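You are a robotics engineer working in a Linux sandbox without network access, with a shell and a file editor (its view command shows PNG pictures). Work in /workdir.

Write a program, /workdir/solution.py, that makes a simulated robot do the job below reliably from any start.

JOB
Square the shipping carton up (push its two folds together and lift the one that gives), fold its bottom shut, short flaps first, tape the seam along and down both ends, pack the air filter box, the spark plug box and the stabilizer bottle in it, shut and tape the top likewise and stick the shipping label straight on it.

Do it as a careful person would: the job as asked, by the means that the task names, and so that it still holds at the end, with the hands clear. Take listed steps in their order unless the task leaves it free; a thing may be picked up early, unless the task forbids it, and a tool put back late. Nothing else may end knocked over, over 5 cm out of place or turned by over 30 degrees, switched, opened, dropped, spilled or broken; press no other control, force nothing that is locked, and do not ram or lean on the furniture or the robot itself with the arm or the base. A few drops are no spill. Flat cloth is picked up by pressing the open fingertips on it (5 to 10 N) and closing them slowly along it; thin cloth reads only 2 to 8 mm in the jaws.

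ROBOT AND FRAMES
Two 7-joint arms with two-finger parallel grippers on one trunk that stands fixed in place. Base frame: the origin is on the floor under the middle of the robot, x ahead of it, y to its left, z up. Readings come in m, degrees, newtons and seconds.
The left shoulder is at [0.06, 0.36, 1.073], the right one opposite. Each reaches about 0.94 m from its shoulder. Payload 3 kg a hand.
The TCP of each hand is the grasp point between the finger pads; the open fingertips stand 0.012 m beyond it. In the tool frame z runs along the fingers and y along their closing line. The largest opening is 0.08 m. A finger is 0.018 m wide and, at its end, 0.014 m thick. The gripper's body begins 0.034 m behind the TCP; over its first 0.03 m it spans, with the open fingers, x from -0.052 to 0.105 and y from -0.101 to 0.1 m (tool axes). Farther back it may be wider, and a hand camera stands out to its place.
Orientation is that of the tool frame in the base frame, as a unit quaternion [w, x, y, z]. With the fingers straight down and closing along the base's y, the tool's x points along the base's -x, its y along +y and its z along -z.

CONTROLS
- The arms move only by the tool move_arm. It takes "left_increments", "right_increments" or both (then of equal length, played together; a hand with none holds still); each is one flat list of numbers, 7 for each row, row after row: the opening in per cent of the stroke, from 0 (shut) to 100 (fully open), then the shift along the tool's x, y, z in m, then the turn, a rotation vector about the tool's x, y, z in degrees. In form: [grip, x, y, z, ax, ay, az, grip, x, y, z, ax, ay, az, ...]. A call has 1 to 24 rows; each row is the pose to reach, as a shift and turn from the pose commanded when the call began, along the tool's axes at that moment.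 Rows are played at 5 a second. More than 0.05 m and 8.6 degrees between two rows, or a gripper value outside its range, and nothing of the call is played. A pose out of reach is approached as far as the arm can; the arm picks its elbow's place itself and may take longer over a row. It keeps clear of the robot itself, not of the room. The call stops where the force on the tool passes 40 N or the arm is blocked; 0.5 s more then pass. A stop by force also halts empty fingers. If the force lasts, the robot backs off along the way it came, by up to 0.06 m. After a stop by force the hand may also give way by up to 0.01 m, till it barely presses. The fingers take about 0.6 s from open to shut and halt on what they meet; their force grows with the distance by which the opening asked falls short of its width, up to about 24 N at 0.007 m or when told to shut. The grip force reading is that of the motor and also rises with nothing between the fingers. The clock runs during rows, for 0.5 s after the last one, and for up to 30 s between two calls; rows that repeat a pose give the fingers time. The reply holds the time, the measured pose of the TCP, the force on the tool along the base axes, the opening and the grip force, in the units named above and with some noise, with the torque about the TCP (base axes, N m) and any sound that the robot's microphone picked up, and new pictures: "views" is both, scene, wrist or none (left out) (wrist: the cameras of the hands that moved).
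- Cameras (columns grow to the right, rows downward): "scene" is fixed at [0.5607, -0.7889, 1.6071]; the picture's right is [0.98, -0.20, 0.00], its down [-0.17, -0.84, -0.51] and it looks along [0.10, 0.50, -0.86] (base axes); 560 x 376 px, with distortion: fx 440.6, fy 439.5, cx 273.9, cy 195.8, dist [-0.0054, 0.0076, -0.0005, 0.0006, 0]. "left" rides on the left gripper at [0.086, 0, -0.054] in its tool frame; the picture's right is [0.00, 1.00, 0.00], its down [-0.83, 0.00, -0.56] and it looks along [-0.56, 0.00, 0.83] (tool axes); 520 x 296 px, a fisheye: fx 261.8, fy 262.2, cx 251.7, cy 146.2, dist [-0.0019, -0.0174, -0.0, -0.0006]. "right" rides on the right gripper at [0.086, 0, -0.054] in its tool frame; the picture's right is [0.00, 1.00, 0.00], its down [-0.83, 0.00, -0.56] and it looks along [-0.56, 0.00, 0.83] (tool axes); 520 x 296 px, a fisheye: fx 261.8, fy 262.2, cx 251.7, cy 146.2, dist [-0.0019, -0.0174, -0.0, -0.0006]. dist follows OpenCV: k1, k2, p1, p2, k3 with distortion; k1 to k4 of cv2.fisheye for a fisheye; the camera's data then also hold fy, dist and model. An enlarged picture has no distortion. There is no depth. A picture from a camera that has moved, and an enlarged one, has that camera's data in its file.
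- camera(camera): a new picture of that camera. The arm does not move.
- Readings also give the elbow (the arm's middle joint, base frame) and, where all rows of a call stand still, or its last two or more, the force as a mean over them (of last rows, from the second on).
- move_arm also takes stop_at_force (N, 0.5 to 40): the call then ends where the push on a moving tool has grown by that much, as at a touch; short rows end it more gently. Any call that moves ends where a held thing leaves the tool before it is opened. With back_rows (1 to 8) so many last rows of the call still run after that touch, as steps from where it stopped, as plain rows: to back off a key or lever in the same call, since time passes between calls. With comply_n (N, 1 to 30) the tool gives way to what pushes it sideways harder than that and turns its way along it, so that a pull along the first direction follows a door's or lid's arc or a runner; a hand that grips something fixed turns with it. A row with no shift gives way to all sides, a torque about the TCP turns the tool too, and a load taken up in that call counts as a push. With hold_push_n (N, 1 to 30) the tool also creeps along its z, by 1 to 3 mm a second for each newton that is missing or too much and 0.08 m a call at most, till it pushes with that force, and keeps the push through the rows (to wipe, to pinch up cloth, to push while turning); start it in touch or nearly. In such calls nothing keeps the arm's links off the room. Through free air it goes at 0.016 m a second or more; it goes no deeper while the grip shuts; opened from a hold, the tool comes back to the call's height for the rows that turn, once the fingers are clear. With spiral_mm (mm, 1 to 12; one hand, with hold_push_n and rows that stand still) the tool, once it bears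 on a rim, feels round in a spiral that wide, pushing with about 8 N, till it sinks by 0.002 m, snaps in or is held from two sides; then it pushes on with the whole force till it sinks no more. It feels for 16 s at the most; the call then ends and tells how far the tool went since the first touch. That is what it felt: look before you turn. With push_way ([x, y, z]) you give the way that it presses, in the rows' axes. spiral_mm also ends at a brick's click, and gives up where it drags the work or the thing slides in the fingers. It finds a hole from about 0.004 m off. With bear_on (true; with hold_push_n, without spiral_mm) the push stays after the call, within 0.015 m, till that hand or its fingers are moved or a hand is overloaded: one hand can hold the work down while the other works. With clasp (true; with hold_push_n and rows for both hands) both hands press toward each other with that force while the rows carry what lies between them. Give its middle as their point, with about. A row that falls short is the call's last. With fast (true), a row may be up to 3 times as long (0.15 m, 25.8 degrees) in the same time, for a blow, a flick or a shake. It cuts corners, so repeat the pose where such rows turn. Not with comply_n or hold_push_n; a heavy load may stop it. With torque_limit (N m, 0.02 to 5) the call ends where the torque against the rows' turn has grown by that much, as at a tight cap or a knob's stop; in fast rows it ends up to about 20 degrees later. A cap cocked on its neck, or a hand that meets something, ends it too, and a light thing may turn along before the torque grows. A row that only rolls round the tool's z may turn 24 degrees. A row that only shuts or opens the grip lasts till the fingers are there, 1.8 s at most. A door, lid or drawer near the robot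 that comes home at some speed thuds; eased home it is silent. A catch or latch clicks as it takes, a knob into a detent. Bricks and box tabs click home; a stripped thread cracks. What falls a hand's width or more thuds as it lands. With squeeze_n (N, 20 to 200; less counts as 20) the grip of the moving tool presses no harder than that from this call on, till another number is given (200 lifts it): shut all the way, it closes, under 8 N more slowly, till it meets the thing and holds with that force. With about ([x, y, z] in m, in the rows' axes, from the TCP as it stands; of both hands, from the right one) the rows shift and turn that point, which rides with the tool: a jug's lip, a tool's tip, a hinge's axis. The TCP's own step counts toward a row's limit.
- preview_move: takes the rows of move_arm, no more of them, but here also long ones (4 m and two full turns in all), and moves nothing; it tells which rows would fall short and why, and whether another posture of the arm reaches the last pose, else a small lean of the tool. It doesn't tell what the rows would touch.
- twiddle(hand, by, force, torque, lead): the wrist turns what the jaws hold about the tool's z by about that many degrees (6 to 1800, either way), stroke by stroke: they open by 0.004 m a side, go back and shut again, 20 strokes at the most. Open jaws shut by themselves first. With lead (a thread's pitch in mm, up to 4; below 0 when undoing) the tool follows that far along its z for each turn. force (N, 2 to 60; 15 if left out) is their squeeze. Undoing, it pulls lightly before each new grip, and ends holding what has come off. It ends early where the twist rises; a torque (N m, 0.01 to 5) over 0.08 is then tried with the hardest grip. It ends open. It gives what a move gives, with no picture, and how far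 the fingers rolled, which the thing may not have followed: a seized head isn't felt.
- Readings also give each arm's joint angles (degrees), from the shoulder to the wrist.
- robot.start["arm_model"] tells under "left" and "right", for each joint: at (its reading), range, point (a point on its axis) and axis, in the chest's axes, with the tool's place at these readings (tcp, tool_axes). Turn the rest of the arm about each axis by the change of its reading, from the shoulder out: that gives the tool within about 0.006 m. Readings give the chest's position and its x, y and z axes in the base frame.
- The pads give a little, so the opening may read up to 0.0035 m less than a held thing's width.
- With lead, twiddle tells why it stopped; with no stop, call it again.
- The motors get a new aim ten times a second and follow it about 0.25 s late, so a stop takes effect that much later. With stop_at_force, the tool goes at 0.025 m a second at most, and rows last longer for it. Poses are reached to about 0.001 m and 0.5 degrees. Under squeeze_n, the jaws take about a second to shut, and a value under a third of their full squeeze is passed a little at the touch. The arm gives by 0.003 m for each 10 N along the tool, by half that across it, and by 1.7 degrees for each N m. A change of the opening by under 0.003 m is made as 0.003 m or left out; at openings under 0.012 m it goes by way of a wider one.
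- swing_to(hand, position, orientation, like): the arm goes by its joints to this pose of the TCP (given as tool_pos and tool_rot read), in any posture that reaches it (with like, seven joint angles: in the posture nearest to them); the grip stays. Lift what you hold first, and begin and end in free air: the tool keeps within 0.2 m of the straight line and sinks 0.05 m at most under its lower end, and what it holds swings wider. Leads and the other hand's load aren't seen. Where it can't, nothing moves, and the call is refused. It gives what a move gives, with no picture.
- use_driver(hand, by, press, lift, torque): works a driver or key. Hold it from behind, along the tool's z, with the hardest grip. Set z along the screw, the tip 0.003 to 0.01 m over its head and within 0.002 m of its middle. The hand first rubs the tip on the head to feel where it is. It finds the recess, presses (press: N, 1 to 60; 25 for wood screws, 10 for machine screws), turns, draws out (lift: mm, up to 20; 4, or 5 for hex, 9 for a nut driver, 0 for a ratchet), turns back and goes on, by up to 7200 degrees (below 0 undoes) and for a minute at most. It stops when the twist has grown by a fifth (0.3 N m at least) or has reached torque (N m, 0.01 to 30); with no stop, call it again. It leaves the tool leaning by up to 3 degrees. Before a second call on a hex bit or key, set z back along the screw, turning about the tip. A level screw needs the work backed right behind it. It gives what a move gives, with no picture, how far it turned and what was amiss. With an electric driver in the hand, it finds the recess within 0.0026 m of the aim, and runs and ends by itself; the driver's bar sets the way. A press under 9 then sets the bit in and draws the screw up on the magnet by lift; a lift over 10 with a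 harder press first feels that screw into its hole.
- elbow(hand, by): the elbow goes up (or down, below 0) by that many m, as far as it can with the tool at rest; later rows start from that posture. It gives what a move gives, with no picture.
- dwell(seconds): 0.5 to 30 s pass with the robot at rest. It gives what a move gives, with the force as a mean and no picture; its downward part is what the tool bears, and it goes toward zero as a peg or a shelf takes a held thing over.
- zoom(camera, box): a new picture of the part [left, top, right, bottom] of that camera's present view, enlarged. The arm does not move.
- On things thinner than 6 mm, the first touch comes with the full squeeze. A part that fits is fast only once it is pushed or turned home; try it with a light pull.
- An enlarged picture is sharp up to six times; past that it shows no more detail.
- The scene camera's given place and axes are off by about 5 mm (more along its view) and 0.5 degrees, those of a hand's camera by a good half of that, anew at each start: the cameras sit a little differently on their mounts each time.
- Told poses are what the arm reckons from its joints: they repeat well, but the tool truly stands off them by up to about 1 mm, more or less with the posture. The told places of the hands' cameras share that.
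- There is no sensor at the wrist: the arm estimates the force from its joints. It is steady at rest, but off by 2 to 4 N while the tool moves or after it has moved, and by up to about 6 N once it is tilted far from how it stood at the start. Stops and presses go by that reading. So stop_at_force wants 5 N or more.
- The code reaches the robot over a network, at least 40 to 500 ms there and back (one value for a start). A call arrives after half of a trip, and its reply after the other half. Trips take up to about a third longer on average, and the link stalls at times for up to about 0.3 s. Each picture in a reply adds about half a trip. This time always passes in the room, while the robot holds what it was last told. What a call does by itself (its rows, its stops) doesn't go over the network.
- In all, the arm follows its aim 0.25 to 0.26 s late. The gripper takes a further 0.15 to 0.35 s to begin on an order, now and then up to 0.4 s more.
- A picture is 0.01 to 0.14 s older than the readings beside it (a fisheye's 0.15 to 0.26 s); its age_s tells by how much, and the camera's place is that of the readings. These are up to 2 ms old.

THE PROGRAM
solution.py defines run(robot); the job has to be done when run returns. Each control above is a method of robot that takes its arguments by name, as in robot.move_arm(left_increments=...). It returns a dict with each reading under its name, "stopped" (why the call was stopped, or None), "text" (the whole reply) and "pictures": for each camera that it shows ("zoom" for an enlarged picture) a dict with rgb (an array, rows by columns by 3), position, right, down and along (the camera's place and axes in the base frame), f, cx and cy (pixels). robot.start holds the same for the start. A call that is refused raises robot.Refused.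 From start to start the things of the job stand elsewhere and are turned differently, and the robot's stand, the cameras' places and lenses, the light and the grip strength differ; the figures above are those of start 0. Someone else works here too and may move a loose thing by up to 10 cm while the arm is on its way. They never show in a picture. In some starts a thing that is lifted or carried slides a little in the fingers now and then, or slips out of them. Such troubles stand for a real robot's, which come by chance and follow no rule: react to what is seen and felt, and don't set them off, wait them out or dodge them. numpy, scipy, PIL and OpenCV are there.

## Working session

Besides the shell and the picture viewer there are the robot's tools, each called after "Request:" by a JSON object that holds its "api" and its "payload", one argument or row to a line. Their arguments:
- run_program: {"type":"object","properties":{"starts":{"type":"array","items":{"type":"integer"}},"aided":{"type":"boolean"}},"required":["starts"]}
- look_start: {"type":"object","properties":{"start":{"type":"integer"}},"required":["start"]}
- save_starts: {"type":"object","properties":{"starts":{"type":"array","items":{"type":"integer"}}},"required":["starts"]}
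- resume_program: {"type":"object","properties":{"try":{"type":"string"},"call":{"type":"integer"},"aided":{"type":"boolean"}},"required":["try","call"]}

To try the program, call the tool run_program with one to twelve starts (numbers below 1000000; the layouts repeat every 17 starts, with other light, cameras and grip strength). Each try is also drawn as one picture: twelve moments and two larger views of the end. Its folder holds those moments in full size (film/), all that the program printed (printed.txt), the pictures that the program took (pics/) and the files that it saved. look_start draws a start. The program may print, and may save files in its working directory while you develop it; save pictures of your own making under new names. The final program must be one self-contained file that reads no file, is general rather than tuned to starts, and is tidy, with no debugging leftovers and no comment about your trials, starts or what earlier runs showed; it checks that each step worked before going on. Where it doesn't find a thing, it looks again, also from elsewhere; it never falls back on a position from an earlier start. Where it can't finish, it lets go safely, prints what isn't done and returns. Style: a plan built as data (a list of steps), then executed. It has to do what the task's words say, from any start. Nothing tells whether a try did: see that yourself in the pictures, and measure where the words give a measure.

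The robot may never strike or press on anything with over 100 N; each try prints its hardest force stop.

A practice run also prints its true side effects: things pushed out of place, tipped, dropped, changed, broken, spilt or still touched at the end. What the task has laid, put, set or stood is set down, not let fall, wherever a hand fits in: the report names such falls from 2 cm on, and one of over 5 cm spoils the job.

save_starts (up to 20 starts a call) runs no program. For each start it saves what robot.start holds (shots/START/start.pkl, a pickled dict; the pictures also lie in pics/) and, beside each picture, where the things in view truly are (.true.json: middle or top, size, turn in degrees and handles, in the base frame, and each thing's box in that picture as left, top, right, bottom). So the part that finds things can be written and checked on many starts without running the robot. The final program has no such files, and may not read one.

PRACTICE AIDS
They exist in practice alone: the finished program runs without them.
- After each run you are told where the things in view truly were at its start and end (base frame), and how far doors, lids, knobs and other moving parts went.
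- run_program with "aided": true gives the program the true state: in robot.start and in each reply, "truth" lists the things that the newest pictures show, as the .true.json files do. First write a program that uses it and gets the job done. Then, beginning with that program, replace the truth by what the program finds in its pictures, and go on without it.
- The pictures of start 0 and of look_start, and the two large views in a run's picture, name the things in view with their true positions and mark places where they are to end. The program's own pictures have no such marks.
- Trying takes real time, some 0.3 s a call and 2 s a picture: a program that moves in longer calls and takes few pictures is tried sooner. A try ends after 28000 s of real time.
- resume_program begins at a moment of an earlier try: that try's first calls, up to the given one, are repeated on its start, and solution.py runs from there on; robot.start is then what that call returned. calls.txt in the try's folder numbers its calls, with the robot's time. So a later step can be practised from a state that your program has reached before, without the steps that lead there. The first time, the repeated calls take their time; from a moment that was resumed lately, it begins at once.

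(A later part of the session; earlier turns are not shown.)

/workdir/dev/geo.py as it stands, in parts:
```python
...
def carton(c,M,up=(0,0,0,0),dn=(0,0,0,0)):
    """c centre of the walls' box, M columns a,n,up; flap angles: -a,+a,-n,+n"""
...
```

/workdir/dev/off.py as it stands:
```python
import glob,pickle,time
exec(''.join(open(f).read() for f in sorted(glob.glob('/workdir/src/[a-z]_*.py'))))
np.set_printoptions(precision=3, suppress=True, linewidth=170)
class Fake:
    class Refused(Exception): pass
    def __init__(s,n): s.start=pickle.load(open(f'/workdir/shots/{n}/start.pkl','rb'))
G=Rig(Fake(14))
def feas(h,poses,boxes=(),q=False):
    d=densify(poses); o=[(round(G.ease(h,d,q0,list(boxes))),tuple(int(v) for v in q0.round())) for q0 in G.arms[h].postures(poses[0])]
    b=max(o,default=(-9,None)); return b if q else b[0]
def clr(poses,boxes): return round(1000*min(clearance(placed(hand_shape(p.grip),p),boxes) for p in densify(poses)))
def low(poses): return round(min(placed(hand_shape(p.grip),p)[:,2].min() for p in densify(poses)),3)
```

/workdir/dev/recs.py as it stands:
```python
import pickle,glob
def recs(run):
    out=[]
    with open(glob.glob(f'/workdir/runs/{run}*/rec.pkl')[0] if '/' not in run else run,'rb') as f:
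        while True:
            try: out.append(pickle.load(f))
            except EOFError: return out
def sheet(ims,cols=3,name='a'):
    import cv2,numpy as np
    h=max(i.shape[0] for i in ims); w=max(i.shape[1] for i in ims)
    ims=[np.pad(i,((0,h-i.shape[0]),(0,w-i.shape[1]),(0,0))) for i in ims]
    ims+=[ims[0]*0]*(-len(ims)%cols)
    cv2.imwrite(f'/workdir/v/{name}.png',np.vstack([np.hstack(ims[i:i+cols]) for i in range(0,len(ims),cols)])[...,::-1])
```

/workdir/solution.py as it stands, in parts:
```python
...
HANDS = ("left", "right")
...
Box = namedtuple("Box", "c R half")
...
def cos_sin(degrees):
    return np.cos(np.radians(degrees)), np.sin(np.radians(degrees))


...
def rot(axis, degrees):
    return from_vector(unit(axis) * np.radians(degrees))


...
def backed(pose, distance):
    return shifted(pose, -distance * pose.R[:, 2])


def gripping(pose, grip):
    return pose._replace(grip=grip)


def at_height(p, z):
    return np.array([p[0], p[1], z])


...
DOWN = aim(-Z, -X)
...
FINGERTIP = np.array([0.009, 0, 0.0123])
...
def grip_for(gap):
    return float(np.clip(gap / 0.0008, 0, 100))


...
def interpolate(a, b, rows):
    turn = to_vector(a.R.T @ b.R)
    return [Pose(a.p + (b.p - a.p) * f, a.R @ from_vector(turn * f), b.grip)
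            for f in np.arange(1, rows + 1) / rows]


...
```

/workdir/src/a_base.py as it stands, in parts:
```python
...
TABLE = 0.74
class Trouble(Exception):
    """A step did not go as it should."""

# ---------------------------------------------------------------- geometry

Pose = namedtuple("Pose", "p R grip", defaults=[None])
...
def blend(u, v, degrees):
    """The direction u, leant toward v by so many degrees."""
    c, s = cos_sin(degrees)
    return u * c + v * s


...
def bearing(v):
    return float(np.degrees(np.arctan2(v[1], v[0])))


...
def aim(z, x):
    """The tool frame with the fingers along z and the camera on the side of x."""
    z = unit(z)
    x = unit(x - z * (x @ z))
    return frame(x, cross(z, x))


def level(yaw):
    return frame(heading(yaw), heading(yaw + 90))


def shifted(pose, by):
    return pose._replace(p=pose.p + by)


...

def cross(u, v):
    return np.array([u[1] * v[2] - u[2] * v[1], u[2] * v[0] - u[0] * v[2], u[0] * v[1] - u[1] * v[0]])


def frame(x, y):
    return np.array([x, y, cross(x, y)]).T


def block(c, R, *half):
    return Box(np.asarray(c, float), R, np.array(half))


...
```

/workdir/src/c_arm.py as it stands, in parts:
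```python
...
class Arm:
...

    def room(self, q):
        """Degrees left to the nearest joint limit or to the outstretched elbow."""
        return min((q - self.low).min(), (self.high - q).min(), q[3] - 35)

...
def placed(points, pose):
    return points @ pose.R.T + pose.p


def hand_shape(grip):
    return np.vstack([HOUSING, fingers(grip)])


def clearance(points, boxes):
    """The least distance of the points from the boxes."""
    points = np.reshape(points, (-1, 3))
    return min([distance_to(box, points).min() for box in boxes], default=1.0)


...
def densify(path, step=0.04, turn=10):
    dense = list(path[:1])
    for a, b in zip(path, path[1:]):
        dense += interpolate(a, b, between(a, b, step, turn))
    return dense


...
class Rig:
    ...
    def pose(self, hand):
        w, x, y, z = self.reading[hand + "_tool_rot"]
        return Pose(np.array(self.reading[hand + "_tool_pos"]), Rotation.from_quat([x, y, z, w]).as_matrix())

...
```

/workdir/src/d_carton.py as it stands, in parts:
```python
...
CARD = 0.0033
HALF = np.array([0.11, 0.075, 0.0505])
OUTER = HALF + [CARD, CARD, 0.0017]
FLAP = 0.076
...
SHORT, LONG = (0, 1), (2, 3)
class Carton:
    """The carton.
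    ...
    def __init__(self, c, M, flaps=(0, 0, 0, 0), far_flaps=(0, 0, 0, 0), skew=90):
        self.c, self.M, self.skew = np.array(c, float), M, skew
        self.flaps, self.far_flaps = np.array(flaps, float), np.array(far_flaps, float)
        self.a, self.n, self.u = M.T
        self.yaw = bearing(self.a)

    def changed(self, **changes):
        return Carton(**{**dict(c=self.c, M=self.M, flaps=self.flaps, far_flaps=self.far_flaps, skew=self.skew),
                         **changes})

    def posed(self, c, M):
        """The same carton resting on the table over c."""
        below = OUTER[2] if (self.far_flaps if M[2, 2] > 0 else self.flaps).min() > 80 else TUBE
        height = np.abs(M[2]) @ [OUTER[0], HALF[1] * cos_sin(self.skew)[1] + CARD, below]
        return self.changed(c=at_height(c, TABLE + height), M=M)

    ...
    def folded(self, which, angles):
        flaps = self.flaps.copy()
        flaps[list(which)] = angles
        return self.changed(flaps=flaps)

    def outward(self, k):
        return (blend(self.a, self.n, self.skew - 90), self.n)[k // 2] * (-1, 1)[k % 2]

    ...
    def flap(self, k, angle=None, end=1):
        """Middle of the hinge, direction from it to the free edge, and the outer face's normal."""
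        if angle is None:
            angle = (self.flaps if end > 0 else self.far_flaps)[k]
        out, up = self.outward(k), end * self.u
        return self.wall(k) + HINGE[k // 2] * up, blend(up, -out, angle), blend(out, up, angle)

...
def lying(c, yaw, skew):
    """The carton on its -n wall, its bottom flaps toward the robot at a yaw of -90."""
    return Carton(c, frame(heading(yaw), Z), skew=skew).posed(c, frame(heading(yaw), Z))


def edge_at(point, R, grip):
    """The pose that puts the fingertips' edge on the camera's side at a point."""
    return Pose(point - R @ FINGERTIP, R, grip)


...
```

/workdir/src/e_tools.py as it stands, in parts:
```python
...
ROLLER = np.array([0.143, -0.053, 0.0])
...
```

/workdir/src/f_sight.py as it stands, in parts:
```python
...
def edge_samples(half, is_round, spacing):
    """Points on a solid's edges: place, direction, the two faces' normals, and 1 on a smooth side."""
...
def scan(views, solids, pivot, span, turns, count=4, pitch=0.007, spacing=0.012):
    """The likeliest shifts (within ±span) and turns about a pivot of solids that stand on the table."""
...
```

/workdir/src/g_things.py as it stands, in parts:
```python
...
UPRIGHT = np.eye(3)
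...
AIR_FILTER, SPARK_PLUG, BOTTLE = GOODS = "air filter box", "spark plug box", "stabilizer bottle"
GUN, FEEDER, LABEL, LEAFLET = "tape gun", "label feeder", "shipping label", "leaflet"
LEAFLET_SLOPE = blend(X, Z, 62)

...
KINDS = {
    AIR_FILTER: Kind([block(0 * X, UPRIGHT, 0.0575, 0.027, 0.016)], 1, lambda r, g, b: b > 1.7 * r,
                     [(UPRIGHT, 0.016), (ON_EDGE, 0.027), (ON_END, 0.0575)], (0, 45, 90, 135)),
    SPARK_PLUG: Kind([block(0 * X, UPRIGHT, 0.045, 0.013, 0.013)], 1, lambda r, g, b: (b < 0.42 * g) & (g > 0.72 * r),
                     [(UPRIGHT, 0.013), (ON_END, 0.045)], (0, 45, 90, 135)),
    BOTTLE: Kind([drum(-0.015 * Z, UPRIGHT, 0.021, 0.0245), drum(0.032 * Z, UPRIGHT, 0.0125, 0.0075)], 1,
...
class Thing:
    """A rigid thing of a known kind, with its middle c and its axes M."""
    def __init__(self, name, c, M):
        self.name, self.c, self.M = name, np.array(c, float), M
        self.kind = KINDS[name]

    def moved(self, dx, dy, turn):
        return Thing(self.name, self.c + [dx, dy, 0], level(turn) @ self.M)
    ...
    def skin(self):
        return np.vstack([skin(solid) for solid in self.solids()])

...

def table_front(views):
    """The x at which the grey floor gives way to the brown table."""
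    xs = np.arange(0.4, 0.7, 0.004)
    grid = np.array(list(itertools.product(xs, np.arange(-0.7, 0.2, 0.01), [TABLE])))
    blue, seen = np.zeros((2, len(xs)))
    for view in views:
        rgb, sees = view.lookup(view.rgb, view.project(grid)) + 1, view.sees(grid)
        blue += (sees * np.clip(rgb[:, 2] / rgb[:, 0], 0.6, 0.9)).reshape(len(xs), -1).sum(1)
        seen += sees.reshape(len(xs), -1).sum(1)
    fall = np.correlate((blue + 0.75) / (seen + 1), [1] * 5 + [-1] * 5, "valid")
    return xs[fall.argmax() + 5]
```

```bash
cd /workdir; cut -c1-260 runs/055_*/printed.txt | grep -A2 "^packed\|^down\|^gripped" | cut -c1-250 | head -60; cut -c1-260 runs/059_*/printed.txt | head -14; grep -n "def drop" -A3 runs/055_*/solution.py;  grep -n "def box_grasp" -A3 runs/055_*/solution.py
```

```text
gripped t=412 | l e[-1. -0. -0.] 0.4 F[1. 1. 1.] g80.0 q[-60 -25  50 139  22  60 -25] | r e[ 0.  0. -0.] 0.2 F[ 1.  0. -0.] g50.4 q[ 45  70  -9  50   4  77 -16]
   swing right [ 24.   7. -10. 103. -12.  93. -78.] -> [ 28.   8. -14. 103. -11.  93. -79.]
over t=424 | l e[-1. -0. -0.] 0.4 F[-2. -0.  0.] g80.0 q[-60 -25  50 139  22  60 -25] | r e[ 0. -0. -0.] 0.4 F[-0. -1.  0.] g50.4 q[ 20  41  -8  96  -9  66 -75]
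--
down t=425 | l e[-1. -0. -0.] 0.4 F[-2. -0.  0.] g80.0 q[-60 -25  50 139  22  60 -25] | r e[ 0. -0.  0.] 0.4 F[ 0. -0.  0.] g50.4 q[ 19  43  -8  96  -9  65 -75]
packed t=430 | l e[-1. -0. -0.] 0.4 F[-1. -0. -0.] g80.0 q[-60 -25  50 139  22  60 -25] | r e[-0. -0.  1.] 0.6 F[-0.  0. -0.] g65.4 q[ 20  27  -7  93 -10  83 -77]
     bbf=90 btf=-47 bw=90 fbf=90 ftf=-47 lbf=90 ltf=-42 lw=90 rbf=90 rtf=-43 rw=90 [ 0.67   -0.2595  0.792 ] 0.0 90
     [('air', [0.632, -0.27, 0.763], 91.0, 0), ('spa', [0.751, 0.049, 0.753], 20.0, 0), ('shi', [0.865, 0.033, 0.815], -108.0, 0)]
gripped t=439 | l e[-1. -0. -0.] 0.4 F[ 2.  0. -1.] g80.0 q[-60 -25  49 139  22  60 -25] | r e[ 1. -1. -1.] 0.2 F[1. 0. 2.] g24.8 q[  22   65   12   67  -23   35 -157]
over t=450 | l e[-1. -0. -0.] 0.4 F[-0. -0. -0.] g80.0 q[-60 -25  49 139  22  60 -25] | r e[ 0. -1.  1.] 0.3 F[0. 0. 1.] g24.8 q[ 34  39 -26 114 -36  13 -36]
     bbf=90 btf=-47 bw=90 fbf=90 ftf=-47 lbf=90 ltf=-42 lw=90 rbf=90 rtf=-43 rw=90 [ 0.67   -0.2595  0.792 ] 0.0 90
down t=451 | l e[-1. -0. -0.] 0.4 F[-0. -0. -0.] g80.0 q[-60 -25  49 139  22  60 -25] | r e[ 0. -1.  0.] 0.4 F[1. 1. 1.] g24.8 q[ 34  42 -27 113 -36  12 -35]
packed t=456 | l e[-1. -1. -0.] 0.3 F[ 0. -0.  0.] g80.0 q[-60 -25  49 139  22  60 -25] | r e[-0. -0.  1.] 0.4 F[1. 1. 2.] g39.8 q[ 32  19 -22 116 -33  30 -47]
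     bbf=90 btf=-47 bw=90 fbf=90 ftf=-47 ltf=-43 lw=90 rbf=90 rtf=-43 rw=90 [ 0.67   -0.2595  0.792 ] 0.0 90
     [('air', [0.632, -0.27, 0.763], 91.0, 0), ('spa', [0.721, -0.27, 0.76], -90.0, 0), ('sta', [0.834, 0.151, 0.779], 73.0, 0), ('shi', [0.865, 0.033, 0.815], -108.0, 0)]
gripped t=468 | l e[ 1. -1.  6.] 0.5 F[2. 0. 8.] g25.0 q[ -6  63  32  72 -52  38  43] | r e[-1.  1.  1.] 0.2 F[1. 1. 1.] g79.8 q[ 22  -9 -26 131  -5  57  -1]
gripped t=494 | l e[-1.  0. -0.] 0.3 F[ 0. -1. -1.] g80.0 q[-52 -22  42 139  17  59 -21] | r e[2. 0. 5.] 0.6 F[-0.  1. 12.] g25.0 q[  38   43    0   99  -14   22 -150]
over t=504 | l e[-0.  0. -0.] 0.4 F[-1. -1. -1.] g80.0 q[-52 -22  42 139  17  59 -21] | r e[-0. -0.  0.] 0.3 F[ 0.  0. -1.] g25.0 q[ 30  36 -20 107  -6  43 -72]
     bbf=90 btf=-47 bw=90 fbf=90 ftf=-47 lbf=90 ltf=-43 lw=90 rbf=90 rtf=-43 rw=90 [ 0.67   -0.2595  0.792 ] 0.0 90
--
down t=506 | l e[-0.  0. -0.] 0.4 F[-1. -1. -0.] g80.0 q[-52 -22  42 139  17  59 -21] | r e[0. 0. 0.] 0.0 F[1. 0. 2.] g25.0 q[ 30  38 -20 107  -6  41 -71]
packed t=510 | l e[-0.  0. -0.] 0.4 F[-1. -1. -0.] g80.0 q[-52 -22  42 139  17  59 -21] | r e[-0.  1. -0.] 0.0 F[0. 1. 0.] g48.1 q[ 31  21 -20 103 -10  61 -73]
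     bbf=90 btf=-47 bw=90 fbf=90 ftf=-47 lbf=90 ltf=-43 lw=90 rbf=90 rtf=-43 rw=90 [ 0.67   -0.2595  0.792 ] 0.0 90
     [('air', [0.632, -0.27, 0.763], 91.0, 0), ('spa', [0.721, -0.27, 0.76], -90.0, 0), ('sta', [0.68, -0.27, 0.783], -36.0, 0), ('shi', [0.865, 0.033, 0.815], -108.0, 0)]
140 t=579 | l e[-0. -1.  0.] 0.3 F[-0. -3.  2.] g80.0 q[ 60  58 -30  80  66  47  -2] | r e[-0.  1.  0.] 0.2 F[1. 4. 2.] g80.0 q[ 19  37 -27 113  56  52 -46]
     btf=-14 bw=90 ftf=-17 ltf=137 lw=90 rbf=90 rtf=138 rw=90 [ 0.66  -0.248  0.792] -90.0 90
144 t=580 | l e[ 0. -0.  1.] 0.2 F[-1. -3.  2.] g80.0 q[ 59  58 -30  80  66  47  -3] | r e[-0.  0.  0.] 0.2 F[1. 3. 4.] g80.0 q[ 19  37 -27 112  56  52 -47]
     btf=-14 bw=90 ftf=-17 ltf=141 lw=90 rbf=90 rtf=142 rw=90 [ 0.66  -0.248  0.792] -90.0 90
148 t=581 | l e[0. 1. 1.] 0.2 F[-1. -2.  2.] g80.0 q[ 59  58 -30  80  67  46  -3] | r e[ 0. -1.  0.] 0.2 F[0. 0. 6.] g80.0 q[ 19  38 -27 112  57  52 -47]
     btf=-14 bw=90 ftf=-17 ltf=146 lw=90 rbf=90 rtf=146 rw=90 [ 0.66  -0.248  0.792] -90.0 90
free t=599 | l e[ 1.  1. -0.] 0.3 F[ 1.  3. -0.] g80.0 q[ 54  41 -27  94  76  50 -17] | r e[ 0. -2.  0.] 0.4 F[ 1. -0.  1.] g80.0 q[  8  29 -27 109  55  72 -48]
     bbf=90 btf=-14 bw=90 ftf=-17 ltf=88 lw=90 rbf=90 rtf=89 rw=90 [ 0.66   -0.2485  0.792 ] -90.0 90
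     [('air', [0.649, -0.21, 0.763], 1.0, 0), ('sta', [0.649, -0.258, 0.783], -126.0, 0), ('shi', [0.865, 0.033, 0.815], -108.0, 0)]
turned t=621 | l e[-0.  0.  1.] 0.3 F[-2.  0.  0.] g80.0 q[ 68 -20 -45 132 -16  63  33] | r e[-0. -2. -1.] 0.3 F[-0. -0.  1.] g32.4 q[  0  20  -3 110  19  52 -14]
     bbf=90 btf=-14 bw=90 ftf=-17 lbf=90 ltf=88 lw=90 rbf=90 rtf=89 rw=90 [ 0.678 -0.252  0.792] 0.0 90
20 t=634 | l e[ 1.  2. -0.] 0.3 F[0. 4. 2.] g80.0 q[  54   56  -27   72   84   53 -101] | r e[-0.  0.  0.] 0.3 F[ 1. -3.  4.] g79.6 q[ -22   31   16  106   46   60 -127]
     btf=21 bw=90 ftf=18 ltf=88 lw=90 rtf=89 rw=90 [ 0.678 -0.253  0.792] 0.0 90
27 t=636 | l e[1. 2. 0.] 0.3 F[0. 4. 2.] g80.0 q[  54   57  -27   71   83   53 -100] | r e[ 0. -0.  1.] 0.2 F[ 2. -4.  3.] g79.6 q[ -21   31   16  107   46   59 -127]
581:def drop(K,w,x,s,z,ph,rho):
582-    l=np.cross(Z,w); return Pose(at_height(K.c,z)+x*w+s*l,rot(w,rho)@aim(-blend(Z,-w,ph),w),0)
583-def run(robot):
584-    g=Rig(robot); K=Carton([0.67,-0.26,0.7922],level(0),(-43,-43,-47,-47),(90,)*4)
580:def box_grasp(top,yaw,pitch,grip): u=heading(yaw); return Pose(np.array(top)+0.002*Z,aim(-blend(Z,-u,pitch),u),grip)
581-def drop(K,w,x,s,z,ph,rho):
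582-    l=np.cross(Z,w); return Pose(at_height(K.c,z)+x*w+s*l,rot(w,rho)@aim(-blend(Z,-w,ph),w),0)
583-def run(robot):
```

```bash
cd /workdir; python3 - <<'EOF'
import re
def sub(f,a,b):
    s=open(f).read(); assert s.count(a)==1,(f,a,s.count(a)); open(f,'w').write(s.replace(a,b))
sub('src/a_base.py','''def cross(u, v):''','''def compose(base, pose):
    """A pose that is given in the frame `base`, in the room's frame."""
    return Pose(base.p + base.R @ pose.p, base.R @ pose.R, pose.grip)


def relative(base, pose):
    """A pose in the room, in the frame `base`."""
    return Pose((pose.p - base.p) @ base.R, base.R.T @ pose.R, pose.grip)


def cross(u, v):''')
sub('src/a_base.py','''# ---------------------------------------------------------------- geometry
''','''def require(condition, complaint):
    if not condition:
        raise Trouble(complaint)


# ---------------------------------------------------------------- geometry
''')
s=open('src/g_things.py').read()
s=s[:s.index('def table_front')]+'''def table_front(views):
    """The x of the table's front edge."""
    edge = block([0.54, -0.25, TABLE], UPRIGHT, 0.0002, 0.45, 0.0002)
    return edge.c[0] + scan(views, [edge], edge.c, (0.1, 0), np.arange(-5, 5.1, 0.5), 1, 0.003)[0][0]
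'''
open('src/g_things.py','w').write(s)
sub('src/c_arm.py','''    def room(self, q):''','''    def stretch(self, places, directions):
        """The least distance from shoulder to wrist with the tool at these places, pointing these ways."""
        way = self.shoulder - places + 0.21 * directions
        along = (way * directions).sum(-1)
        return np.hypot(np.sqrt((way ** 2).sum(-1) - along ** 2) - 0.088, along)

    def room(self, q):''')
EOF
cat > /tmp/t.py <<'EOF'
exec(open('/workdir/dev/per.py').read())
L=pickle.load(open('/workdir/dev/layouts.pkl','rb'))
print(type(L), L[0].keys())
for n in range(17): L[n]['front']=0.577 if n in(3,8,9,11) else 0.527
L[11]['tape gun']=(np.array([0.87,-0.68,0.769]),level(10))
pickle.dump(L,open('/workdir/dev/layouts.pkl','wb'))
A=G.arms['right']
for n in range(17):
    c,M=L[n]['tape gun']; o=[]
    for gam in(0,20,30):
        P=compose(Pose(c,M),Pose(np.array([-0.041,-0.0155,0.004]),aim(-blend(Z,-X,gam),-X),70))
        o.append((round(A.stretch(P.p,P.R[:,2]),3),feas('right',[shifted(P,0.08*Z),P]) if n in(4,5,9,11,0) else None))
    print(n,c,o)
EOF
python3 /tmp/t.py
```

```text
<class 'dict'> dict_keys(['flat', 'front', 'air filter box', 'spark plug box', 'stabilizer bottle', 'tape gun', 'label feeder', 'leaflet'])
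0 [ 0.757 -0.691  0.769] [(np.float64(0.668), 35), (np.float64(0.626), 44), (np.float64(0.611), 45)]
1 [ 0.791 -0.642  0.769] [(np.float64(0.676), None), (np.float64(0.627), None), (np.float64(0.611), None)]
2 [ 0.742 -0.556  0.769] [(np.float64(0.602), None), (np.float64(0.555), None), (np.float64(0.54), None)]
3 [ 0.796 -0.606  0.769] [(np.float64(0.666), None), (np.float64(0.616), None), (np.float64(0.599), None)]
4 [ 0.833 -0.773  0.769] [(np.float64(0.775), -9), (np.float64(0.735), -9), (np.float64(0.72), -1)]
5 [ 0.863 -0.667  0.769] [(np.float64(0.752), -9), (np.float64(0.703), 15), (np.float64(0.686), 25)]
6 [ 0.737 -0.603  0.769] [(np.float64(0.611), None), (np.float64(0.563), None), (np.float64(0.547), None)]
7 [ 0.725 -0.662  0.769] [(np.float64(0.623), None), (np.float64(0.576), None), (np.float64(0.56), None)]
8 [ 0.784 -0.565  0.769] [(np.float64(0.656), None), (np.float64(0.62), None), (np.float64(0.608), None)]
9 [ 0.872 -0.652  0.769] [(np.float64(0.749), -9), (np.float64(0.694), 21), (np.float64(0.675), 31)]
10 [ 0.741 -0.697  0.769] [(np.float64(0.656), None), (np.float64(0.611), None), (np.float64(0.596), None)]
11 [ 0.87  -0.68   0.769] [(np.float64(0.762), -9), (np.float64(0.713), 6), (np.float64(0.695), 20)]
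12 [ 0.782 -0.647  0.769] [(np.float64(0.678), None), (np.float64(0.638), None), (np.float64(0.625), None)]
13 [ 0.759 -0.61   0.769] [(np.float64(0.626), None), (np.float64(0.571), None), (np.float64(0.553), None)]
14 [ 0.791 -0.516  0.769] [(np.float64(0.63), None), (np.float64(0.575), None), (np.float64(0.557), None)]
15 [ 0.766 -0.635  0.769] [(np.float64(0.657), None), (np.float64(0.616), None), (np.float64(0.602), None)]
16 [ 0.737 -0.652  0.769] [(np.float64(0.63), None), (np.float64(0.584), None), (np.float64(0.568), None)]
```

```bash
cd /workdir; python3 - <<'EOF'
s=open('src/d_carton.py').read()
i=s.index('def edge_at')
open('src/d_carton.py','w').write(s[:i].rstrip('\n')+'\n')
EOF
git init -q . 2>/dev/null; cat > .gitignore <<'EOF'
runs
shots
v
pics
start0
__pycache__
EOF
mkdir -p old; mv src/e_tools.py old/
cat > src/h_moves.py <<'EOF'


# ---------------------------------------------------------------- strokes of the hands

# Waypoints for one hand or both, in m and degrees a row, with rows of rest at the end.  A push of
# `limit` N means a jam; a stroke with `gauge` presses the fingertips on the table to feel its height.
Stroke = namedtuple("Stroke", "left right step turn hold limit gauge", defaults=[None, None, 0.018, 8, 1, None, False])


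def pair(sides, pose_for, stages, **pace):
    """A stroke through some stages in which each hand works on its own side of the carton."""
    return Stroke(*([pose_for(k, *np.atleast_1d(stage)) for stage in stages] for k in sides), **pace)


def path_of(hand, strokes):
    return [pose for stroke in strokes for pose in getattr(stroke, hand) or ()]


def edge_at(point, R, grip):
    """The pose that puts the fingertips' edge on the camera's side at a point."""
    return Pose(point - R @ FINGERTIP, R, grip)


def way(carton, to, lift):
    """The carton on its way to another place or stance, so far over the table."""
    start = Pose(carton.c, carton.M)
    over = [carton.posed(pose.p, pose.R) for pose in [start] + interpolate(start, Pose(to.c, to.M), 12)]
    return [Pose(stage.c + lift * Z, stage.M) for stage in over] + [Pose(over[-1].c, over[-1].M)]


def carried(pose, carton, to, lift):
    grasp = relative(Pose(carton.c, carton.M), pose)
    return [compose(stage, grasp) for stage in way(carton, to, lift)]


def dragging(carton, to):
    """Both fingertips of the right hand press on the flat carton and slide it along."""
    press = Pose(at_height(carton.c + 0.02 * carton.a, TABLE + 0.019), level(carton.yaw + 90) @ DOWN, 100)
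    path = carried(press, carton, to, 0)
    return [Stroke(right=[shifted(press, 0.02 * Z)]), Stroke(right=[press], step=0.005, hold=2),
            Stroke(right=path, step=0.012, turn=3), Stroke(right=[shifted(path[-1], 0.04 * Z)])]


# By the walls' angle: the left hand's lean, its height on the wall, and how far the carton slides along.
RISING = np.array([(20, 10, 0.004, 0), (26, 15, 0.0055, 0), (32, 22, 0.0075, 0.005), (40, 30, 0.01, 0.01),
                   (48, 38, 0.013, 0.02), (56, 45, 0.016, 0.03), (64, 52, 0.024, 0.04), (72, 58, 0.032, 0.05),
                   (80, 64, 0.04, 0.05), (90, 70, 0.045, 0.05)])


def squared(carton):
    slide = RISING[-1, 3] - np.interp(carton.skew, RISING[:, 0], RISING[:, 3])
    return lying(carton.wall(2) + slide * carton.a, carton.yaw, 90)


def squaring(carton, to):
    """Push the folds together, lift the right one and bend the walls past square, so that they stay."""
    a = carton.a
    left_fold, right_fold = (at_height(carton.wall(2), TABLE) + along * a for along in (-0.11, 0.26))

    def edge(k, point, lean):
        out = (-a, a)[k]
        return edge_at(point, aim(-blend(Z, out, lean), -out), 60)

    def flat(k, inward, up):
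        if k == 0:
            return edge(0, left_fold + inward * a + (0.003 + up) * Z, 8)
        return edge(1, right_fold - inward * a + (0.0088 + up) * Z, 12)

    def rising(k, angle, out=0.0, up=0.0):
        lean, height, slide = (np.interp(angle, RISING[:, 0], column) for column in RISING.T[1:])
        middle, wall = at_height(to.c, TABLE + 0.0035 + up) + (slide - RISING[-1, 3]) * a, blend(a, Z, angle)
        if k == 0:
            point = middle - (0.107 + out) * a + (height - 0.0035) / wall[2] * wall + CARD * blend(Z, -a, angle)
            return edge(0, point, lean)
        return edge(1, middle + (0.11 + out) * a + 0.15 * wall - (0.006 * Z if angle > 50 else 0.002 * a), 12)

    if carton.skew < 12:
        start = [pair((0, 1), flat, [(-0.008, 0.012)]),
                 Stroke([flat(0, -0.008, -0.003)], [flat(1, -0.008, -0.0076)], step=0.004, hold=2, gauge=True),
                 pair((0, 1), flat, [(-0.008, 0)], step=0.004, hold=2),
                 pair((0, 1), flat, [(0.015, 0)], step=0.002, hold=2),
                 Stroke(right=[flat(1, 0.015, 0.03)], step=0.003)]
    else:
        start = [pair((0, 1), rising, [(max(20, carton.skew), 0.02, 0.003)])]
    aside = rising(0, 90, 0.12, 0.15)._replace(R=rising(0, 50).R)
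    return start + [
        pair((0, 1), rising, [angle for angle in RISING[:, 0] if angle > min(carton.skew, 89)], step=0.008),
        Stroke(left=[rising(0, 90, 0.03, 0.02), aside], step=0.03),
        Stroke(right=[rising(1, angle) for angle in (100, 110, 120, 130)], step=0.008, hold=8),
        Stroke(right=[rising(1, angle, 0.03, 0.02) for angle in (130, 110, 90)], step=0.012),
        Stroke(right=[rising(1, 90, 0.06, 0.05)])]


def clasping(carton, to, sides, offset, camera):
    """Clasp two opposite walls between the hands and tip the carton over."""
    def hold(k, away):
        out = carton.outward(k)
        return edge_at(carton.wall(k) + offset + (CARD + away) * out, aim(-blend(out, camera, 13), camera), 50)

    tight, loose, clear = ([carried(hold(k, away), carton, to, 0.012) for k in sides] for away in (-0.0045, 0.02, 0.035))
    return [pair(sides, hold, [0.02]), pair(sides, hold, [-0.0045], step=0.006, hold=2),
            Stroke(*(path[:1] for path in tight), step=0.006),
            Stroke(*(path[1:-1] for path in tight), step=0.01, turn=4),
            Stroke(*(path[-1:] for path in tight), step=0.004, hold=2),
            Stroke(*([near[-1], shifted(far[-1], 0.04 * Z)] for near, far in zip(loose, clear)))]


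def upending(carton, to):
    return clasping(carton, to, SHORT, 0.02 * carton.n, blend(carton.n, carton.u, 48))


def toppling(carton, to):
    return clasping(carton, to, LONG, -0.055 * carton.a - 0.012 * carton.u, blend(-carton.u, -carton.a, 40))


def edge_pinch(carton, k, angle, grip, aside=0.0, slant=0):
    """The jaws over the free edge of a long flap, the camera toward -a and slanted that way."""
    hinge, along, normal = carton.flap(k, angle)
    p = hinge + (FLAP - 0.014) * along + CARD / 2 * normal + aside * carton.a
    return Pose(p, aim(-blend(along, -carton.a, slant), -carton.a), grip)


def by_the_flap(carton, to, hand, lift, aside, slant):
    """Carry the carton by its -n long flap."""
    pinch = edge_pinch(carton, 2, carton.flaps[2], 50, aside, slant)
    path = carried(gripping(pinch, 0), carton, to, lift)
    loose = gripping(path[-1], 50)
    return [Stroke(**{hand: poses}, **pace) for poses, pace in (
        ([backed(pinch, 0.045)], {}), ([pinch], {}), ([gripping(pinch, 0)], dict(hold=5)),
        (path[:-1], dict(turn=5)), (path[-1:], dict(step=0.006)), ([loose], dict(hold=4)), ([backed(loose, 0.05)], {}))]


def turning(carton, to):
    return by_the_flap(carton, to, "right", 0.002, 0, 0)


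def righting(carton, to):
    return by_the_flap(carton, to, "left", 0.012, -0.06, 35)


def pushing(carton, k, angle, radius, lean, camera):
    """The open hand leaning outward, its inmost fingertip corners on a flap's outer face."""
    hinge, along, normal = carton.flap(k, angle)
    out = carton.outward(k)
    R = aim(-blend(Z, out, lean), camera)
    corners = np.array([(x, side * y, z) for side in (-1, 1) if side * R[:, 1] @ out < 0.1
                        for x in (-.009, .009) for y in (0.04, 0.054) for z in (0.0123, 0)]) @ R.T
    heights = corners @ normal
    weights = np.exp((heights.min() - heights) / 0.001)
    spot = weights @ corners / weights.sum()
    return Pose(hinge + radius * along - spot + (CARD + spot @ normal - heights.min()) * normal, R, 100)


def creasing_short(carton, _):
    """Push both short flaps far inward and hold them there, so that they spring back to shut."""
    def push(k, angle, out=0.0, up=0.0):
        radius, lean = np.interp(angle, [0, 60, 135], [0.062, 0.05, 0.04]), np.interp(angle, [-45, 0, 135], [62, 45, 25])
        return shifted(pushing(carton, k, angle, radius, lean, -carton.n), out * carton.outward(k) + up * Z - 0.015 * carton.n)

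    first = carton.flaps[:2].min() - 8
    return [pair(SHORT, push, [(first, 0.03, 0.01)]), pair(SHORT, push, np.linspace(first, 135, 14), step=0.01),
            pair(SHORT, push, [141, 147], step=0.004, hold=75),
            pair(SHORT, push, [135, 115, 100, 80, 60, (40, 0.02, 0.03)])]


def creasing_long(carton, _):
    """Push both long flaps down on the short ones; they spring back half way."""
    def push(k, angle, away=0.0):
        radius, lean = np.interp(angle, [0, 76], [0.06, 0.05]), np.interp(angle, [-30, 0, 76], [55, 50, 40])
        return shifted(pushing(carton, k, angle, radius, lean, carton.outward(k)), away * (carton.outward(k) + Z))

    first = carton.flaps[2:].min() - 12
    return [pair((3, 2), push, [(first, 0.01)]), pair((3, 2), push, [first, first + 20], step=0.008),
            pair((3, 2), push, np.linspace(first + 20, 84, 9), step=0.005, hold=0, limit=24),
            pair((3, 2), push, [84], hold=40), pair((3, 2), push, [60, 40, 25, (25, 0.03)])]


def spreading(carton, sides, widest):
    """Bend two opposite flaps outward with the fingertips, from within."""
    def press(k, angle, back=0.0):
        hinge, along, _ = carton.flap(k, angle)
        out = carton.outward(k)
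        return backed(edge_at(hinge + 0.058 * along, aim(-blend(Z, out, 25), out), 60), back)

    first = carton.flaps[list(sides)].max() + 14
    return [pair(sides, press, [(first, 0.05)]), pair(sides, press, [first], step=0.015),
            pair(sides, press, np.linspace(first, widest, 9), step=0.01, hold=10),
            pair(sides, press, [*np.linspace(widest, -15, 6), (-15, 0.05)], step=0.015)]


def spreading_short(carton, _):
    return spreading(carton, SHORT, -82)


def spreading_long(carton, _):
    return spreading(carton, (3, 2), -88)


def raising_long(carton, _):
    """Pinch both spread long flaps and roll them up again."""
    def pinch(k, share, grip, back=0.0):
        angle = carton.flaps[k] + share * (-2 - carton.flaps[k])
        return backed(edge_pinch(carton, k, angle, grip, *((0.068, 0), (-0.068, 20))[k - 2]), back)

    return [pair((3, 2), pinch, [(0, 50, 0.045)]), pair((3, 2), pinch, [(0, 50)]),
            pair((3, 2), pinch, [(0, 0)], hold=5),
            pair((3, 2), pinch, [(share, 0) for share in np.linspace(0, 1, 7)], turn=5, hold=8),
            pair((3, 2), pinch, [(0.75, 0)], turn=5), pair((3, 2), pinch, [(0.75, 50)], hold=4),
            pair((3, 2), pinch, [(0.75, 50, 0.05)])]


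def straddling(carton):
    """The left hand brings both long flaps down, one fingertip on each, near the +a end."""
    def pose(angle, half, press=0.0):
        c, s = cos_sin(angle)
        height = HALF[2] + ((HALF[1] - half) * c + CARD) / s - press
        R = aim(-blend(Z, -carton.a, 35), -carton.a)
        return edge_at(carton.c - 0.07 * carton.a + height * Z, R, grip_for(2 * half))

    return [Stroke([pose(30, 0.04, -0.02)]),
            Stroke([pose(*stage) for stage in ((30, 0.04), (40, 0.04), (50, 0.036), (60, 0.03), (75, 0.022),
                                               (90, 0.018), (90, 0.018, 0.008))], step=0.006)]


def holding_down(carton, press):
    """Both left fingertips on the +n long flap beside the tape's lane, the hand leaning away from it."""
    point = carton.c - 0.02 * carton.a + 0.055 * carton.n + (OUTER[2] - press) * Z
    return edge_at(point, aim(-blend(Z, carton.n, 45), carton.n), 100)


GUN_GRASP = Pose(np.array([-0.041, -0.0155, 0.004]), DOWN, 0)


def rolling(carton, along, height, tilt):
    """The gun's frame with it upright in the lane, its roller so far toward -a and over the top."""
    G = frame(blend(-Z, -carton.a, tilt), blend(carton.a, -Z, tilt))
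    return Pose(carton.c - along * carton.a + (OUTER[2] + 0.002 + height) * Z - G @ ROLLER, G)


def pressing(carton, along, tilt, force):
    """As rolling, with the roller on the top, allowing for how the arm gives."""
    stiff, soft = blend(-Z, -carton.a, tilt + 11.5), blend(carton.a, -Z, tilt + 11.5)
    return shifted(rolling(carton, along, 0.01, tilt), -force * (0.00036 * stiff[2] * stiff + 0.0018 * soft[2] * soft))


def taping(carton, _):
    """In outline, where the hands go while they tape."""
    lane = [(-0.14, 0.03, -10), (-0.14, -0.045, -10), (-0.114, 0.005, -10), (0.1, 0.005, -15), (0.13, 0.005, -45),
            (0.125, -0.052, -60), (0.125, -0.052, -38), (0.15, 0.04, -45)]
    return straddling(carton) + [Stroke([holding_down(carton, 0)], [compose(rolling(carton, *at), GUN_GRASP) for at in lane])]


# Where each good is let go: along the carton, over the table, and the hand's roll in degrees.
SLOTS = {AIR_FILTER: (-0.025, 0.053, -20), SPARK_PLUG: (0.038, 0.053, 25), BOTTLE: (0.01, 0.074, 0)}


def lowering(carton, along, height, roll, lean=18, across=-0.008):
    """The right hand in the open carton, its camera over the -n wall."""
    p = at_height(carton.c, TABLE + height) + along * carton.a + across * carton.n
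    return Pose(p, rot(-carton.n, roll) @ aim(-blend(Z, carton.n, lean), -carton.n), 60)


def packing(carton, _):
    """In outline, where the right hand goes while it packs."""
    return [Stroke(right=[lowering(carton, *slot) for slot in SLOTS.values()])]


def label_place(carton):
    return carton.c + OUTER[2] * Z + 0.036 * carton.n


def laying(carton):
    """The left hand lets the hanging label's far edge down on the top, and then the rest of it."""
    far = label_place(carton) + 0.054 * carton.a
    return [Pose(far - back * carton.a + height * Z, aim(blend(carton.a, -Z, pitch), -carton.n), 0)
            for back, height, pitch in ((0.077, 0.1, 32), (0.077, 0.07, 32), (0.088, 0.052, 34),
                                        (0.096, 0.036, 40), (0.097, 0.026, 46), (0.097, 0.022, 46))]


def labelling(carton, _):
    """In outline, where the left hand goes while it lays the label."""
    return [Stroke(laying(carton))]
EOF
sed -i 's/^LEAFLET_SLOPE = blend(X, Z, 62)/LEAFLET_SLOPE = blend(X, Z, 62)\nROLLER = np.array([0.143, -0.053, 0.0])/' src/g_things.py
grep -n "def straddle" -A4 dev/ops.py; grep -n "def straddling" -A8 runs/060_*/solution.py;  grep -n "def holding_down" -A5 runs/060_*/solution.py; grep -n "^def lp" -A3 runs/062_*/solution.py
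```

```text
67:def straddle(c,a,s,th,lam,half,press=0.0):
68-    t=-a; R=aim(-(Z*cs(lam)[0]+t*cs(lam)[1]),t); ct,st=cs(th)
69-    z=0.0505+((0.075-half)*ct+0.0033)/st-press
70-    return (c+s*t+z*Z-R@np.array([0.009,0,0.0123]),R,half/0.0004)
71-def flap_pinch(c,yaw,sn,g,dz=0.0,depth=0.018,top=0.1265,xs=-1):
544:def straddling(carton, angle, half_gap_, press=0.0):
545-    """One fingertip on each long flap, near the +a end, the hand leaning back over the seam."""
546-    c, s = cos_sin(angle)
547-    height = HALF[2] + ((HALF[1] - half_gap_) * c + CARD) / s - press
548-    R = aim(-blend(Z, -carton.a, 35), -carton.a)
549-    return edge_at(carton.c - 0.07 * carton.a + height * Z, R, grip_for(2 * half_gap_))
550-
551-
552-def holding_down(carton, along, press):
552:def holding_down(carton, along, press):
553-    """Both fingertips on the +n long flap beside the tape's lane, the hand leaning away from it."""
554-    point = carton.c + along * carton.a + 0.055 * carton.n + (OUTER[2] - press) * Z
555-    return edge_at(point, aim(-blend(Z, carton.n, 45), carton.n), 100)
556-
557-
640:def lp(c,d,p,side,grip=30,depth=0.012):
641-    z=blend(d,-Z,p); return Pose(c+(-0.057+depth)*d,aim(z,side*np.cross(Z,d)),grip)
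642-def lab(g,tag):
643-    g.call('zoom',camera='scene',box=[230,60,380,160]); t=FRESH.get('shipping label'); print(tag,t,g.force('left').round(1),g.gap('left'))
```

```bash
cd /workdir; python3 - <<'EOF'
def sub(f,a,b):
    s=open(f).read(); assert s.count(a)==1,(f,a,s.count(a)); open(f,'w').write(s.replace(a,b))
sub('src/h_moves.py','one fingertip on each, near the +a end.','one fingertip on each, near the -a end.')
sub('src/h_moves.py','''def turning(carton, to):
    return by_the_flap(carton, to, "right", 0.002, 0, 0)


def righting(carton, to):
    return by_the_flap(carton, to, "left", 0.012, -0.06, 35)
''','''def carrying(carton, to):
    """Bring the carton to another place or stance in the way that its present stance allows."""
    if carton.skew < 12:
        return dragging(carton, to)
    if abs(carton.n[2]) > 0.9:
        return clasping(carton, to, SHORT, 0.02 * carton.n, blend(carton.n, carton.u, 48))
    if carton.u[2] < -0.9:
        return clasping(carton, to, LONG, -0.055 * carton.a - 0.012 * carton.u, blend(-carton.u, -carton.a, 40))
    if abs(carton.a[2]) > 0.9:
        return by_the_flap(carton, to, "left", 0.012, -0.06, 35)
    return by_the_flap(carton, to, "right", 0.002, 0, 0)
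''')
s=open('src/h_moves.py').read(); i=s.index('def upending'); j=s.index('def edge_pinch'); open('src/h_moves.py','w').write(s[:i]+s[j:])
sub('src/d_carton.py','''    def outward(self, k):''','''    def reversed(self):
        """The same carton, with its other end as the one to work on."""
        order = [0, 1, 3, 2]
        return Carton(self.c, self.M * [1, -1, -1], self.far_flaps[order], self.flaps[order], 180 - self.skew)

    def outward(self, k):''')
sub('src/d_carton.py','''        self.yaw = bearing(self.a)
''','''        self.pose, self.yaw = Pose(self.c, M), bearing(self.a)
''')
sub('src/h_moves.py','''    start = Pose(carton.c, carton.M)
    over = [carton.posed(pose.p, pose.R) for pose in [start] + interpolate(start, Pose(to.c, to.M), 12)]
    return [Pose(stage.c + lift * Z, stage.M) for stage in over] + [Pose(over[-1].c, over[-1].M)]
''','''    over = [carton.posed(pose.p, pose.R).pose for pose in [carton.pose] + interpolate(carton.pose, to.pose, 12)]
    return [shifted(pose, lift * Z) for pose in over] + over[-1:]
''')
sub('src/h_moves.py','''    grasp = relative(Pose(carton.c, carton.M), pose)
    return [compose(stage, grasp) for stage in way(carton, to, lift)]
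''','''    return [compose(stage, relative(carton.pose, pose)) for stage in way(carton, to, lift)]
''')
sub('src/g_things.py','''        self.kind = KINDS[name]

''','''        self.kind, self.pose = KINDS[name], Pose(self.c, M)

''')
EOF
cat > src/i_places.py <<'EOF'


# ---------------------------------------------------------------- choosing places

SHARED = np.array([0.68, -0.25, 0])  # the middle of the part of the table that is searched for a place to work
STRETCH = 0.705


def lowest(points):
    """Of the points over each small patch of the table, the lowest."""
    points = points[np.argsort(points[:, 2])]
    return points[np.unique(np.round(points[:, :2] / 0.008), axis=0, return_index=True)[1]]


def rim(box):
    """Points along a box's edges."""
    return edge_samples(tuple(box.half), box.round, 0.02)[:, :3] @ box.R.T + box.c


def hands_sweep(strokes):
    return [placed(hand_shape(pose.grip), pose) for hand in HANDS for pose in densify(path_of(hand, strokes), 0.025)]


def sweep(strokes, carton, to):
    """The points that the hands and the carton pass through."""
    stages = [to] + [carton.changed(c=pose.p, M=pose.R) for pose in way(carton, to, 0)]
    return lowest(np.vstack(hands_sweep(strokes) + [rim(solid) for stage in stages for solid in stage.solids()]))


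def excess(value, easy, hard):
    """A cost that is 0 up to an easy value and 1 at a hard one."""
    return np.maximum((value - easy) / (hard - easy), 0) ** 3


class Station:
    """Some steps that are done in one place, to weigh places for them."""

    def __init__(self, carton, steps):
        self.first = steps[0].after(carton)
        self.points, self.feet, self.poses = [], [], {hand: [] for hand in HANDS}
        for step in steps:
            to = step.after(carton)
            strokes = step.strokes(carton, to)
            self.points.append(sweep(strokes, carton, to))
            self.feet.append(skin(Box(to.c, to.M, OUTER)))
            for hand in HANDS:
                self.poses[hand] += [(pose.p, pose.R[:, 2]) for pose in path_of(hand, strokes)]
            carton = to
        self.points, self.feet = lowest(np.vstack(self.points)), np.vstack(self.feet)
        self.poses = {hand: np.swapaxes(poses, 0, 1) for hand, poses in self.poses.items() if poses}

    def moved(self, points, dx, dy, turn):
        return (points - self.first.c) @ level(turn).T + self.first.c + [dx, dy, 0]

    def strain(self, bench, *shift):
        """What it costs in reach, and in overhang at the table's edge, to do the steps so far off."""
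        stretch = max(bench.rig.arms[hand].stretch(self.moved(places, *shift), ways @ level(shift[2]).T).max()
                      for hand, (places, ways) in self.poses.items())
        overhang = bench.front - self.moved(self.feet, *shift)[:, 0].min()
        return excess(stretch, 0.64, STRETCH) + excess(overhang, -0.02, 0.02)

    def crowding(self, bench, *shift):
        """What it costs in nearness to the things that have to stay where they are."""
        return excess(clearance(self.moved(self.points, *shift), bench.solids(*GOODS)), 0.05, 0.005)

    def best_place(self, bench):
        steps = np.arange(-0.1, 0.101, 0.01)
        shifts = list(itertools.product(steps, steps, range(-20, 21, 5)))
        costs = [self.strain(bench, *shift) + np.sum(np.square(shift) / [0.1, 0.1, 2000]) for shift in shifts]
        least, best = np.inf, None
        for cost, shift in sorted(zip(costs, shifts)):
            if cost >= least:
                break
            least, best = min((least, best), (cost + self.crowding(bench, *shift), shift))
        self.info = least, best
        return self.first.moved(*best)
EOF
cat > /tmp/t.py <<'EOF'
exec(open('/workdir/dev/per.py').read())
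L=pickle.load(open('/workdir/dev/layouts.pkl','rb'))
Step=namedtuple('Step','goal strokes after carries')
def carry(g,M): return Step(g,carrying,lambda c:c.posed(c.c,M),True)
def fold(g,s,w,a): return Step(g,s,lambda c:c.folded(w,a),False)
AC,AL=level(-90),level(0)
PLAN=[carry('F',frame(-Y,Z)),Step('sq',squaring,squared,False),carry('S1',AC),fold('s',creasing_short,SHORT,88),carry('S2',AL),fold('l',creasing_long,LONG,45),
 Step('t',taping,lambda c:c.folded(range(4),90).reversed(),False),carry('S3',frame(-Z,-Y)),carry('S4',AC),fold('ss',spreading_short,SHORT,-43),carry('S5',AL),fold('sl',spreading_long,LONG,-47),
 Step('p',packing,lambda c:c,False),fold('r',raising_long,LONG,-15),carry('S6',AC),fold('s',creasing_short,SHORT,88),carry('S7',AL),fold('l',creasing_long,LONG,45),Step('t',taping,lambda c:c.folded(range(4),90),False),Step('lab',labelling,lambda c:c,False)]
class B:
    rig=G
    def __init__(s,n):
        s.front=L[n]['front']; s.things={k:Thing(k,*v) for k,v in L[n].items() if k in KINDS}
    def solids(s,*w): return [x for k,t in s.things.items() if k not in w for x in t.solids()]
t0=time.time()
K=lying(SHARED,-90,2); ST=[]
for i,s in enumerate(PLAN):
    if s.carries:
        j=next((j for j in range(i+1,len(PLAN)) if PLAN[j].carries),len(PLAN))
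        K=K.posed(SHARED,K.M); ST.append((s.goal,Station(K,PLAN[i:j+1])))
    K=s.after(K)
print(time.time()-t0,[len(s.points) for _,s in ST])
for n in range(17):
    b=B(n); o=f'{n:2d}'
    for g,s in ST:
        P=s.best_place(b); c,sh=s.info
        st=max(G.arms[h].stretch(s.moved(p,*sh),w@level(sh[2]).T).max() for h,(p,w) in s.poses.items())
        o+=f" |{P.c[0]*100:.0f},{P.c[1]*100:.0f},{sh[2]} s{st*100:.0f} c{clearance(s.moved(s.points,*sh),b.solids(*GOODS))*1000:.0f}"
    print(o,round(time.time()-t0))
EOF
python3 /tmp/t.py
```

```text
0.6975846290588379 [2371, 2454, 2877, 2618, 2343, 2426, 2434, 2503]
 0 |62,-29,10 s66 c-5 |72,-21,0 s68 c-15 |64,-30,0 s69 c6 |63,-33,5 s66 c11 |66,-31,10 s67 c35 |65,-30,10 s68 c30 |65,-30,5 s64 c16 |64,-30,0 s69 c31 13
 1 |64,-25,0 s63 c49 |66,-26,0 s65 c45 |65,-23,0 s66 c77 |66,-24,0 s64 c76 |66,-24,0 s65 c115 |66,-21,0 s65 c117 |68,-24,0 s64 c51 |65,-23,0 s66 c137 17
 2 |63,-21,5 s61 c41 |66,-17,10 s67 c33 |65,-23,0 s66 c49 |66,-23,0 s64 c45 |66,-24,0 s65 c85 |66,-21,0 s65 c69 |67,-17,-5 s61 c44 |65,-23,0 s66 c90 21
 3 |67,-24,0 s65 c47 |69,-24,0 s67 c36 |70,-19,-5 s68 c42 |67,-23,0 s65 c85 |71,-20,5 s65 c92 |70,-16,0 s65 c89 |71,-20,0 s65 c50 |71,-15,-10 s68 c80 24
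 4 |61,-25,0 s60 c33 |64,-25,5 s65 c21 |64,-27,0 s67 c30 |63,-26,0 s63 c44 |66,-26,5 s65 c44 |65,-23,0 s65 c39 |66,-26,0 s64 c48 |65,-24,0 s66 c45 29
 5 |62,-35,5 s66 c8 |64,-35,0 s68 c22 |65,-25,0 s66 c11 |63,-32,5 s65 c43 |66,-25,0 s65 c46 |66,-22,0 s65 c43 |66,-30,5 s65 c34 |65,-24,0 s66 c36 36
 6 |65,-25,5 s64 c45 |66,-22,5 s65 c35 |65,-23,0 s66 c68 |66,-24,0 s64 c69 |66,-24,0 s65 c98 |66,-21,0 s65 c104 |66,-20,0 s60 c47 |65,-23,0 s66 c115 40
 7 |65,-25,0 s64 c51 |66,-24,0 s64 c41 |65,-23,0 s66 c74 |66,-24,0 s64 c67 |66,-24,0 s65 c93 |66,-21,0 s65 c93 |66,-23,0 s62 c45 |65,-23,0 s66 c114 43
 8 |67,-21,0 s63 c42 |70,-18,0 s65 c34 |70,-19,-5 s68 c51 |67,-23,0 s65 c57 |71,-20,5 s65 c79 |70,-16,0 s65 c89 |70,-20,0 s64 c40 |71,-15,-10 s68 c83 47
 9 |65,-34,0 s69 c13 |68,-33,0 s70 c18 |70,-19,-5 s68 c6 |67,-30,5 s67 c40 |71,-22,5 s66 c39 |70,-21,5 s67 c43 |70,-26,5 s66 c25 |70,-20,-5 s69 c28 52
10 |65,-25,5 s64 c42 |65,-23,5 s65 c40 |65,-24,0 s66 c51 |66,-24,0 s64 c46 |66,-24,0 s65 c77 |66,-21,0 s65 c63 |67,-25,0 s64 c55 |65,-23,0 s66 c84 56
11 |67,-26,0 s66 c40 |69,-25,0 s67 c40 |70,-20,-5 s68 c37 |67,-23,0 s65 c81 |71,-20,5 s65 c90 |70,-16,0 s65 c89 |71,-21,0 s65 c60 |71,-15,-10 s68 c43 59
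12 |64,-25,5 s63 c40 |65,-29,0 s65 c32 |65,-23,0 s66 c46 |66,-25,0 s65 c45 |66,-24,0 s65 c86 |66,-21,0 s65 c89 |67,-25,0 s64 c64 |65,-23,0 s66 c111 63
13 |67,-24,0 s65 c49 |66,-24,0 s64 c48 |65,-23,0 s66 c106 |66,-24,0 s64 c95 |66,-24,0 s65 c117 |66,-21,0 s65 c118 |68,-19,0 s62 c44 |65,-23,0 s66 c120 67
14 |63,-21,0 s60 c42 |66,-17,5 s64 c34 |65,-23,0 s66 c59 |66,-24,0 s64 c56 |66,-24,0 s65 c77 |66,-21,0 s65 c70 |67,-17,-15 s64 c39 |65,-23,0 s66 c81 71
15 |63,-29,10 s67 c28 |64,-22,5 s63 c5 |64,-29,0 s68 c22 |63,-27,5 s62 c41 |65,-28,0 s66 c40 |65,-26,0 s67 c37 |65,-27,0 s64 c38 |65,-26,0 s67 c38 78
16 |65,-25,5 s64 c44 |66,-23,5 s66 c33 |65,-23,0 s66 c55 |66,-24,0 s64 c48 |66,-24,0 s65 c85 |66,-21,0 s65 c86 |66,-25,0 s63 c46 |65,-23,0 s66 c109 81
```

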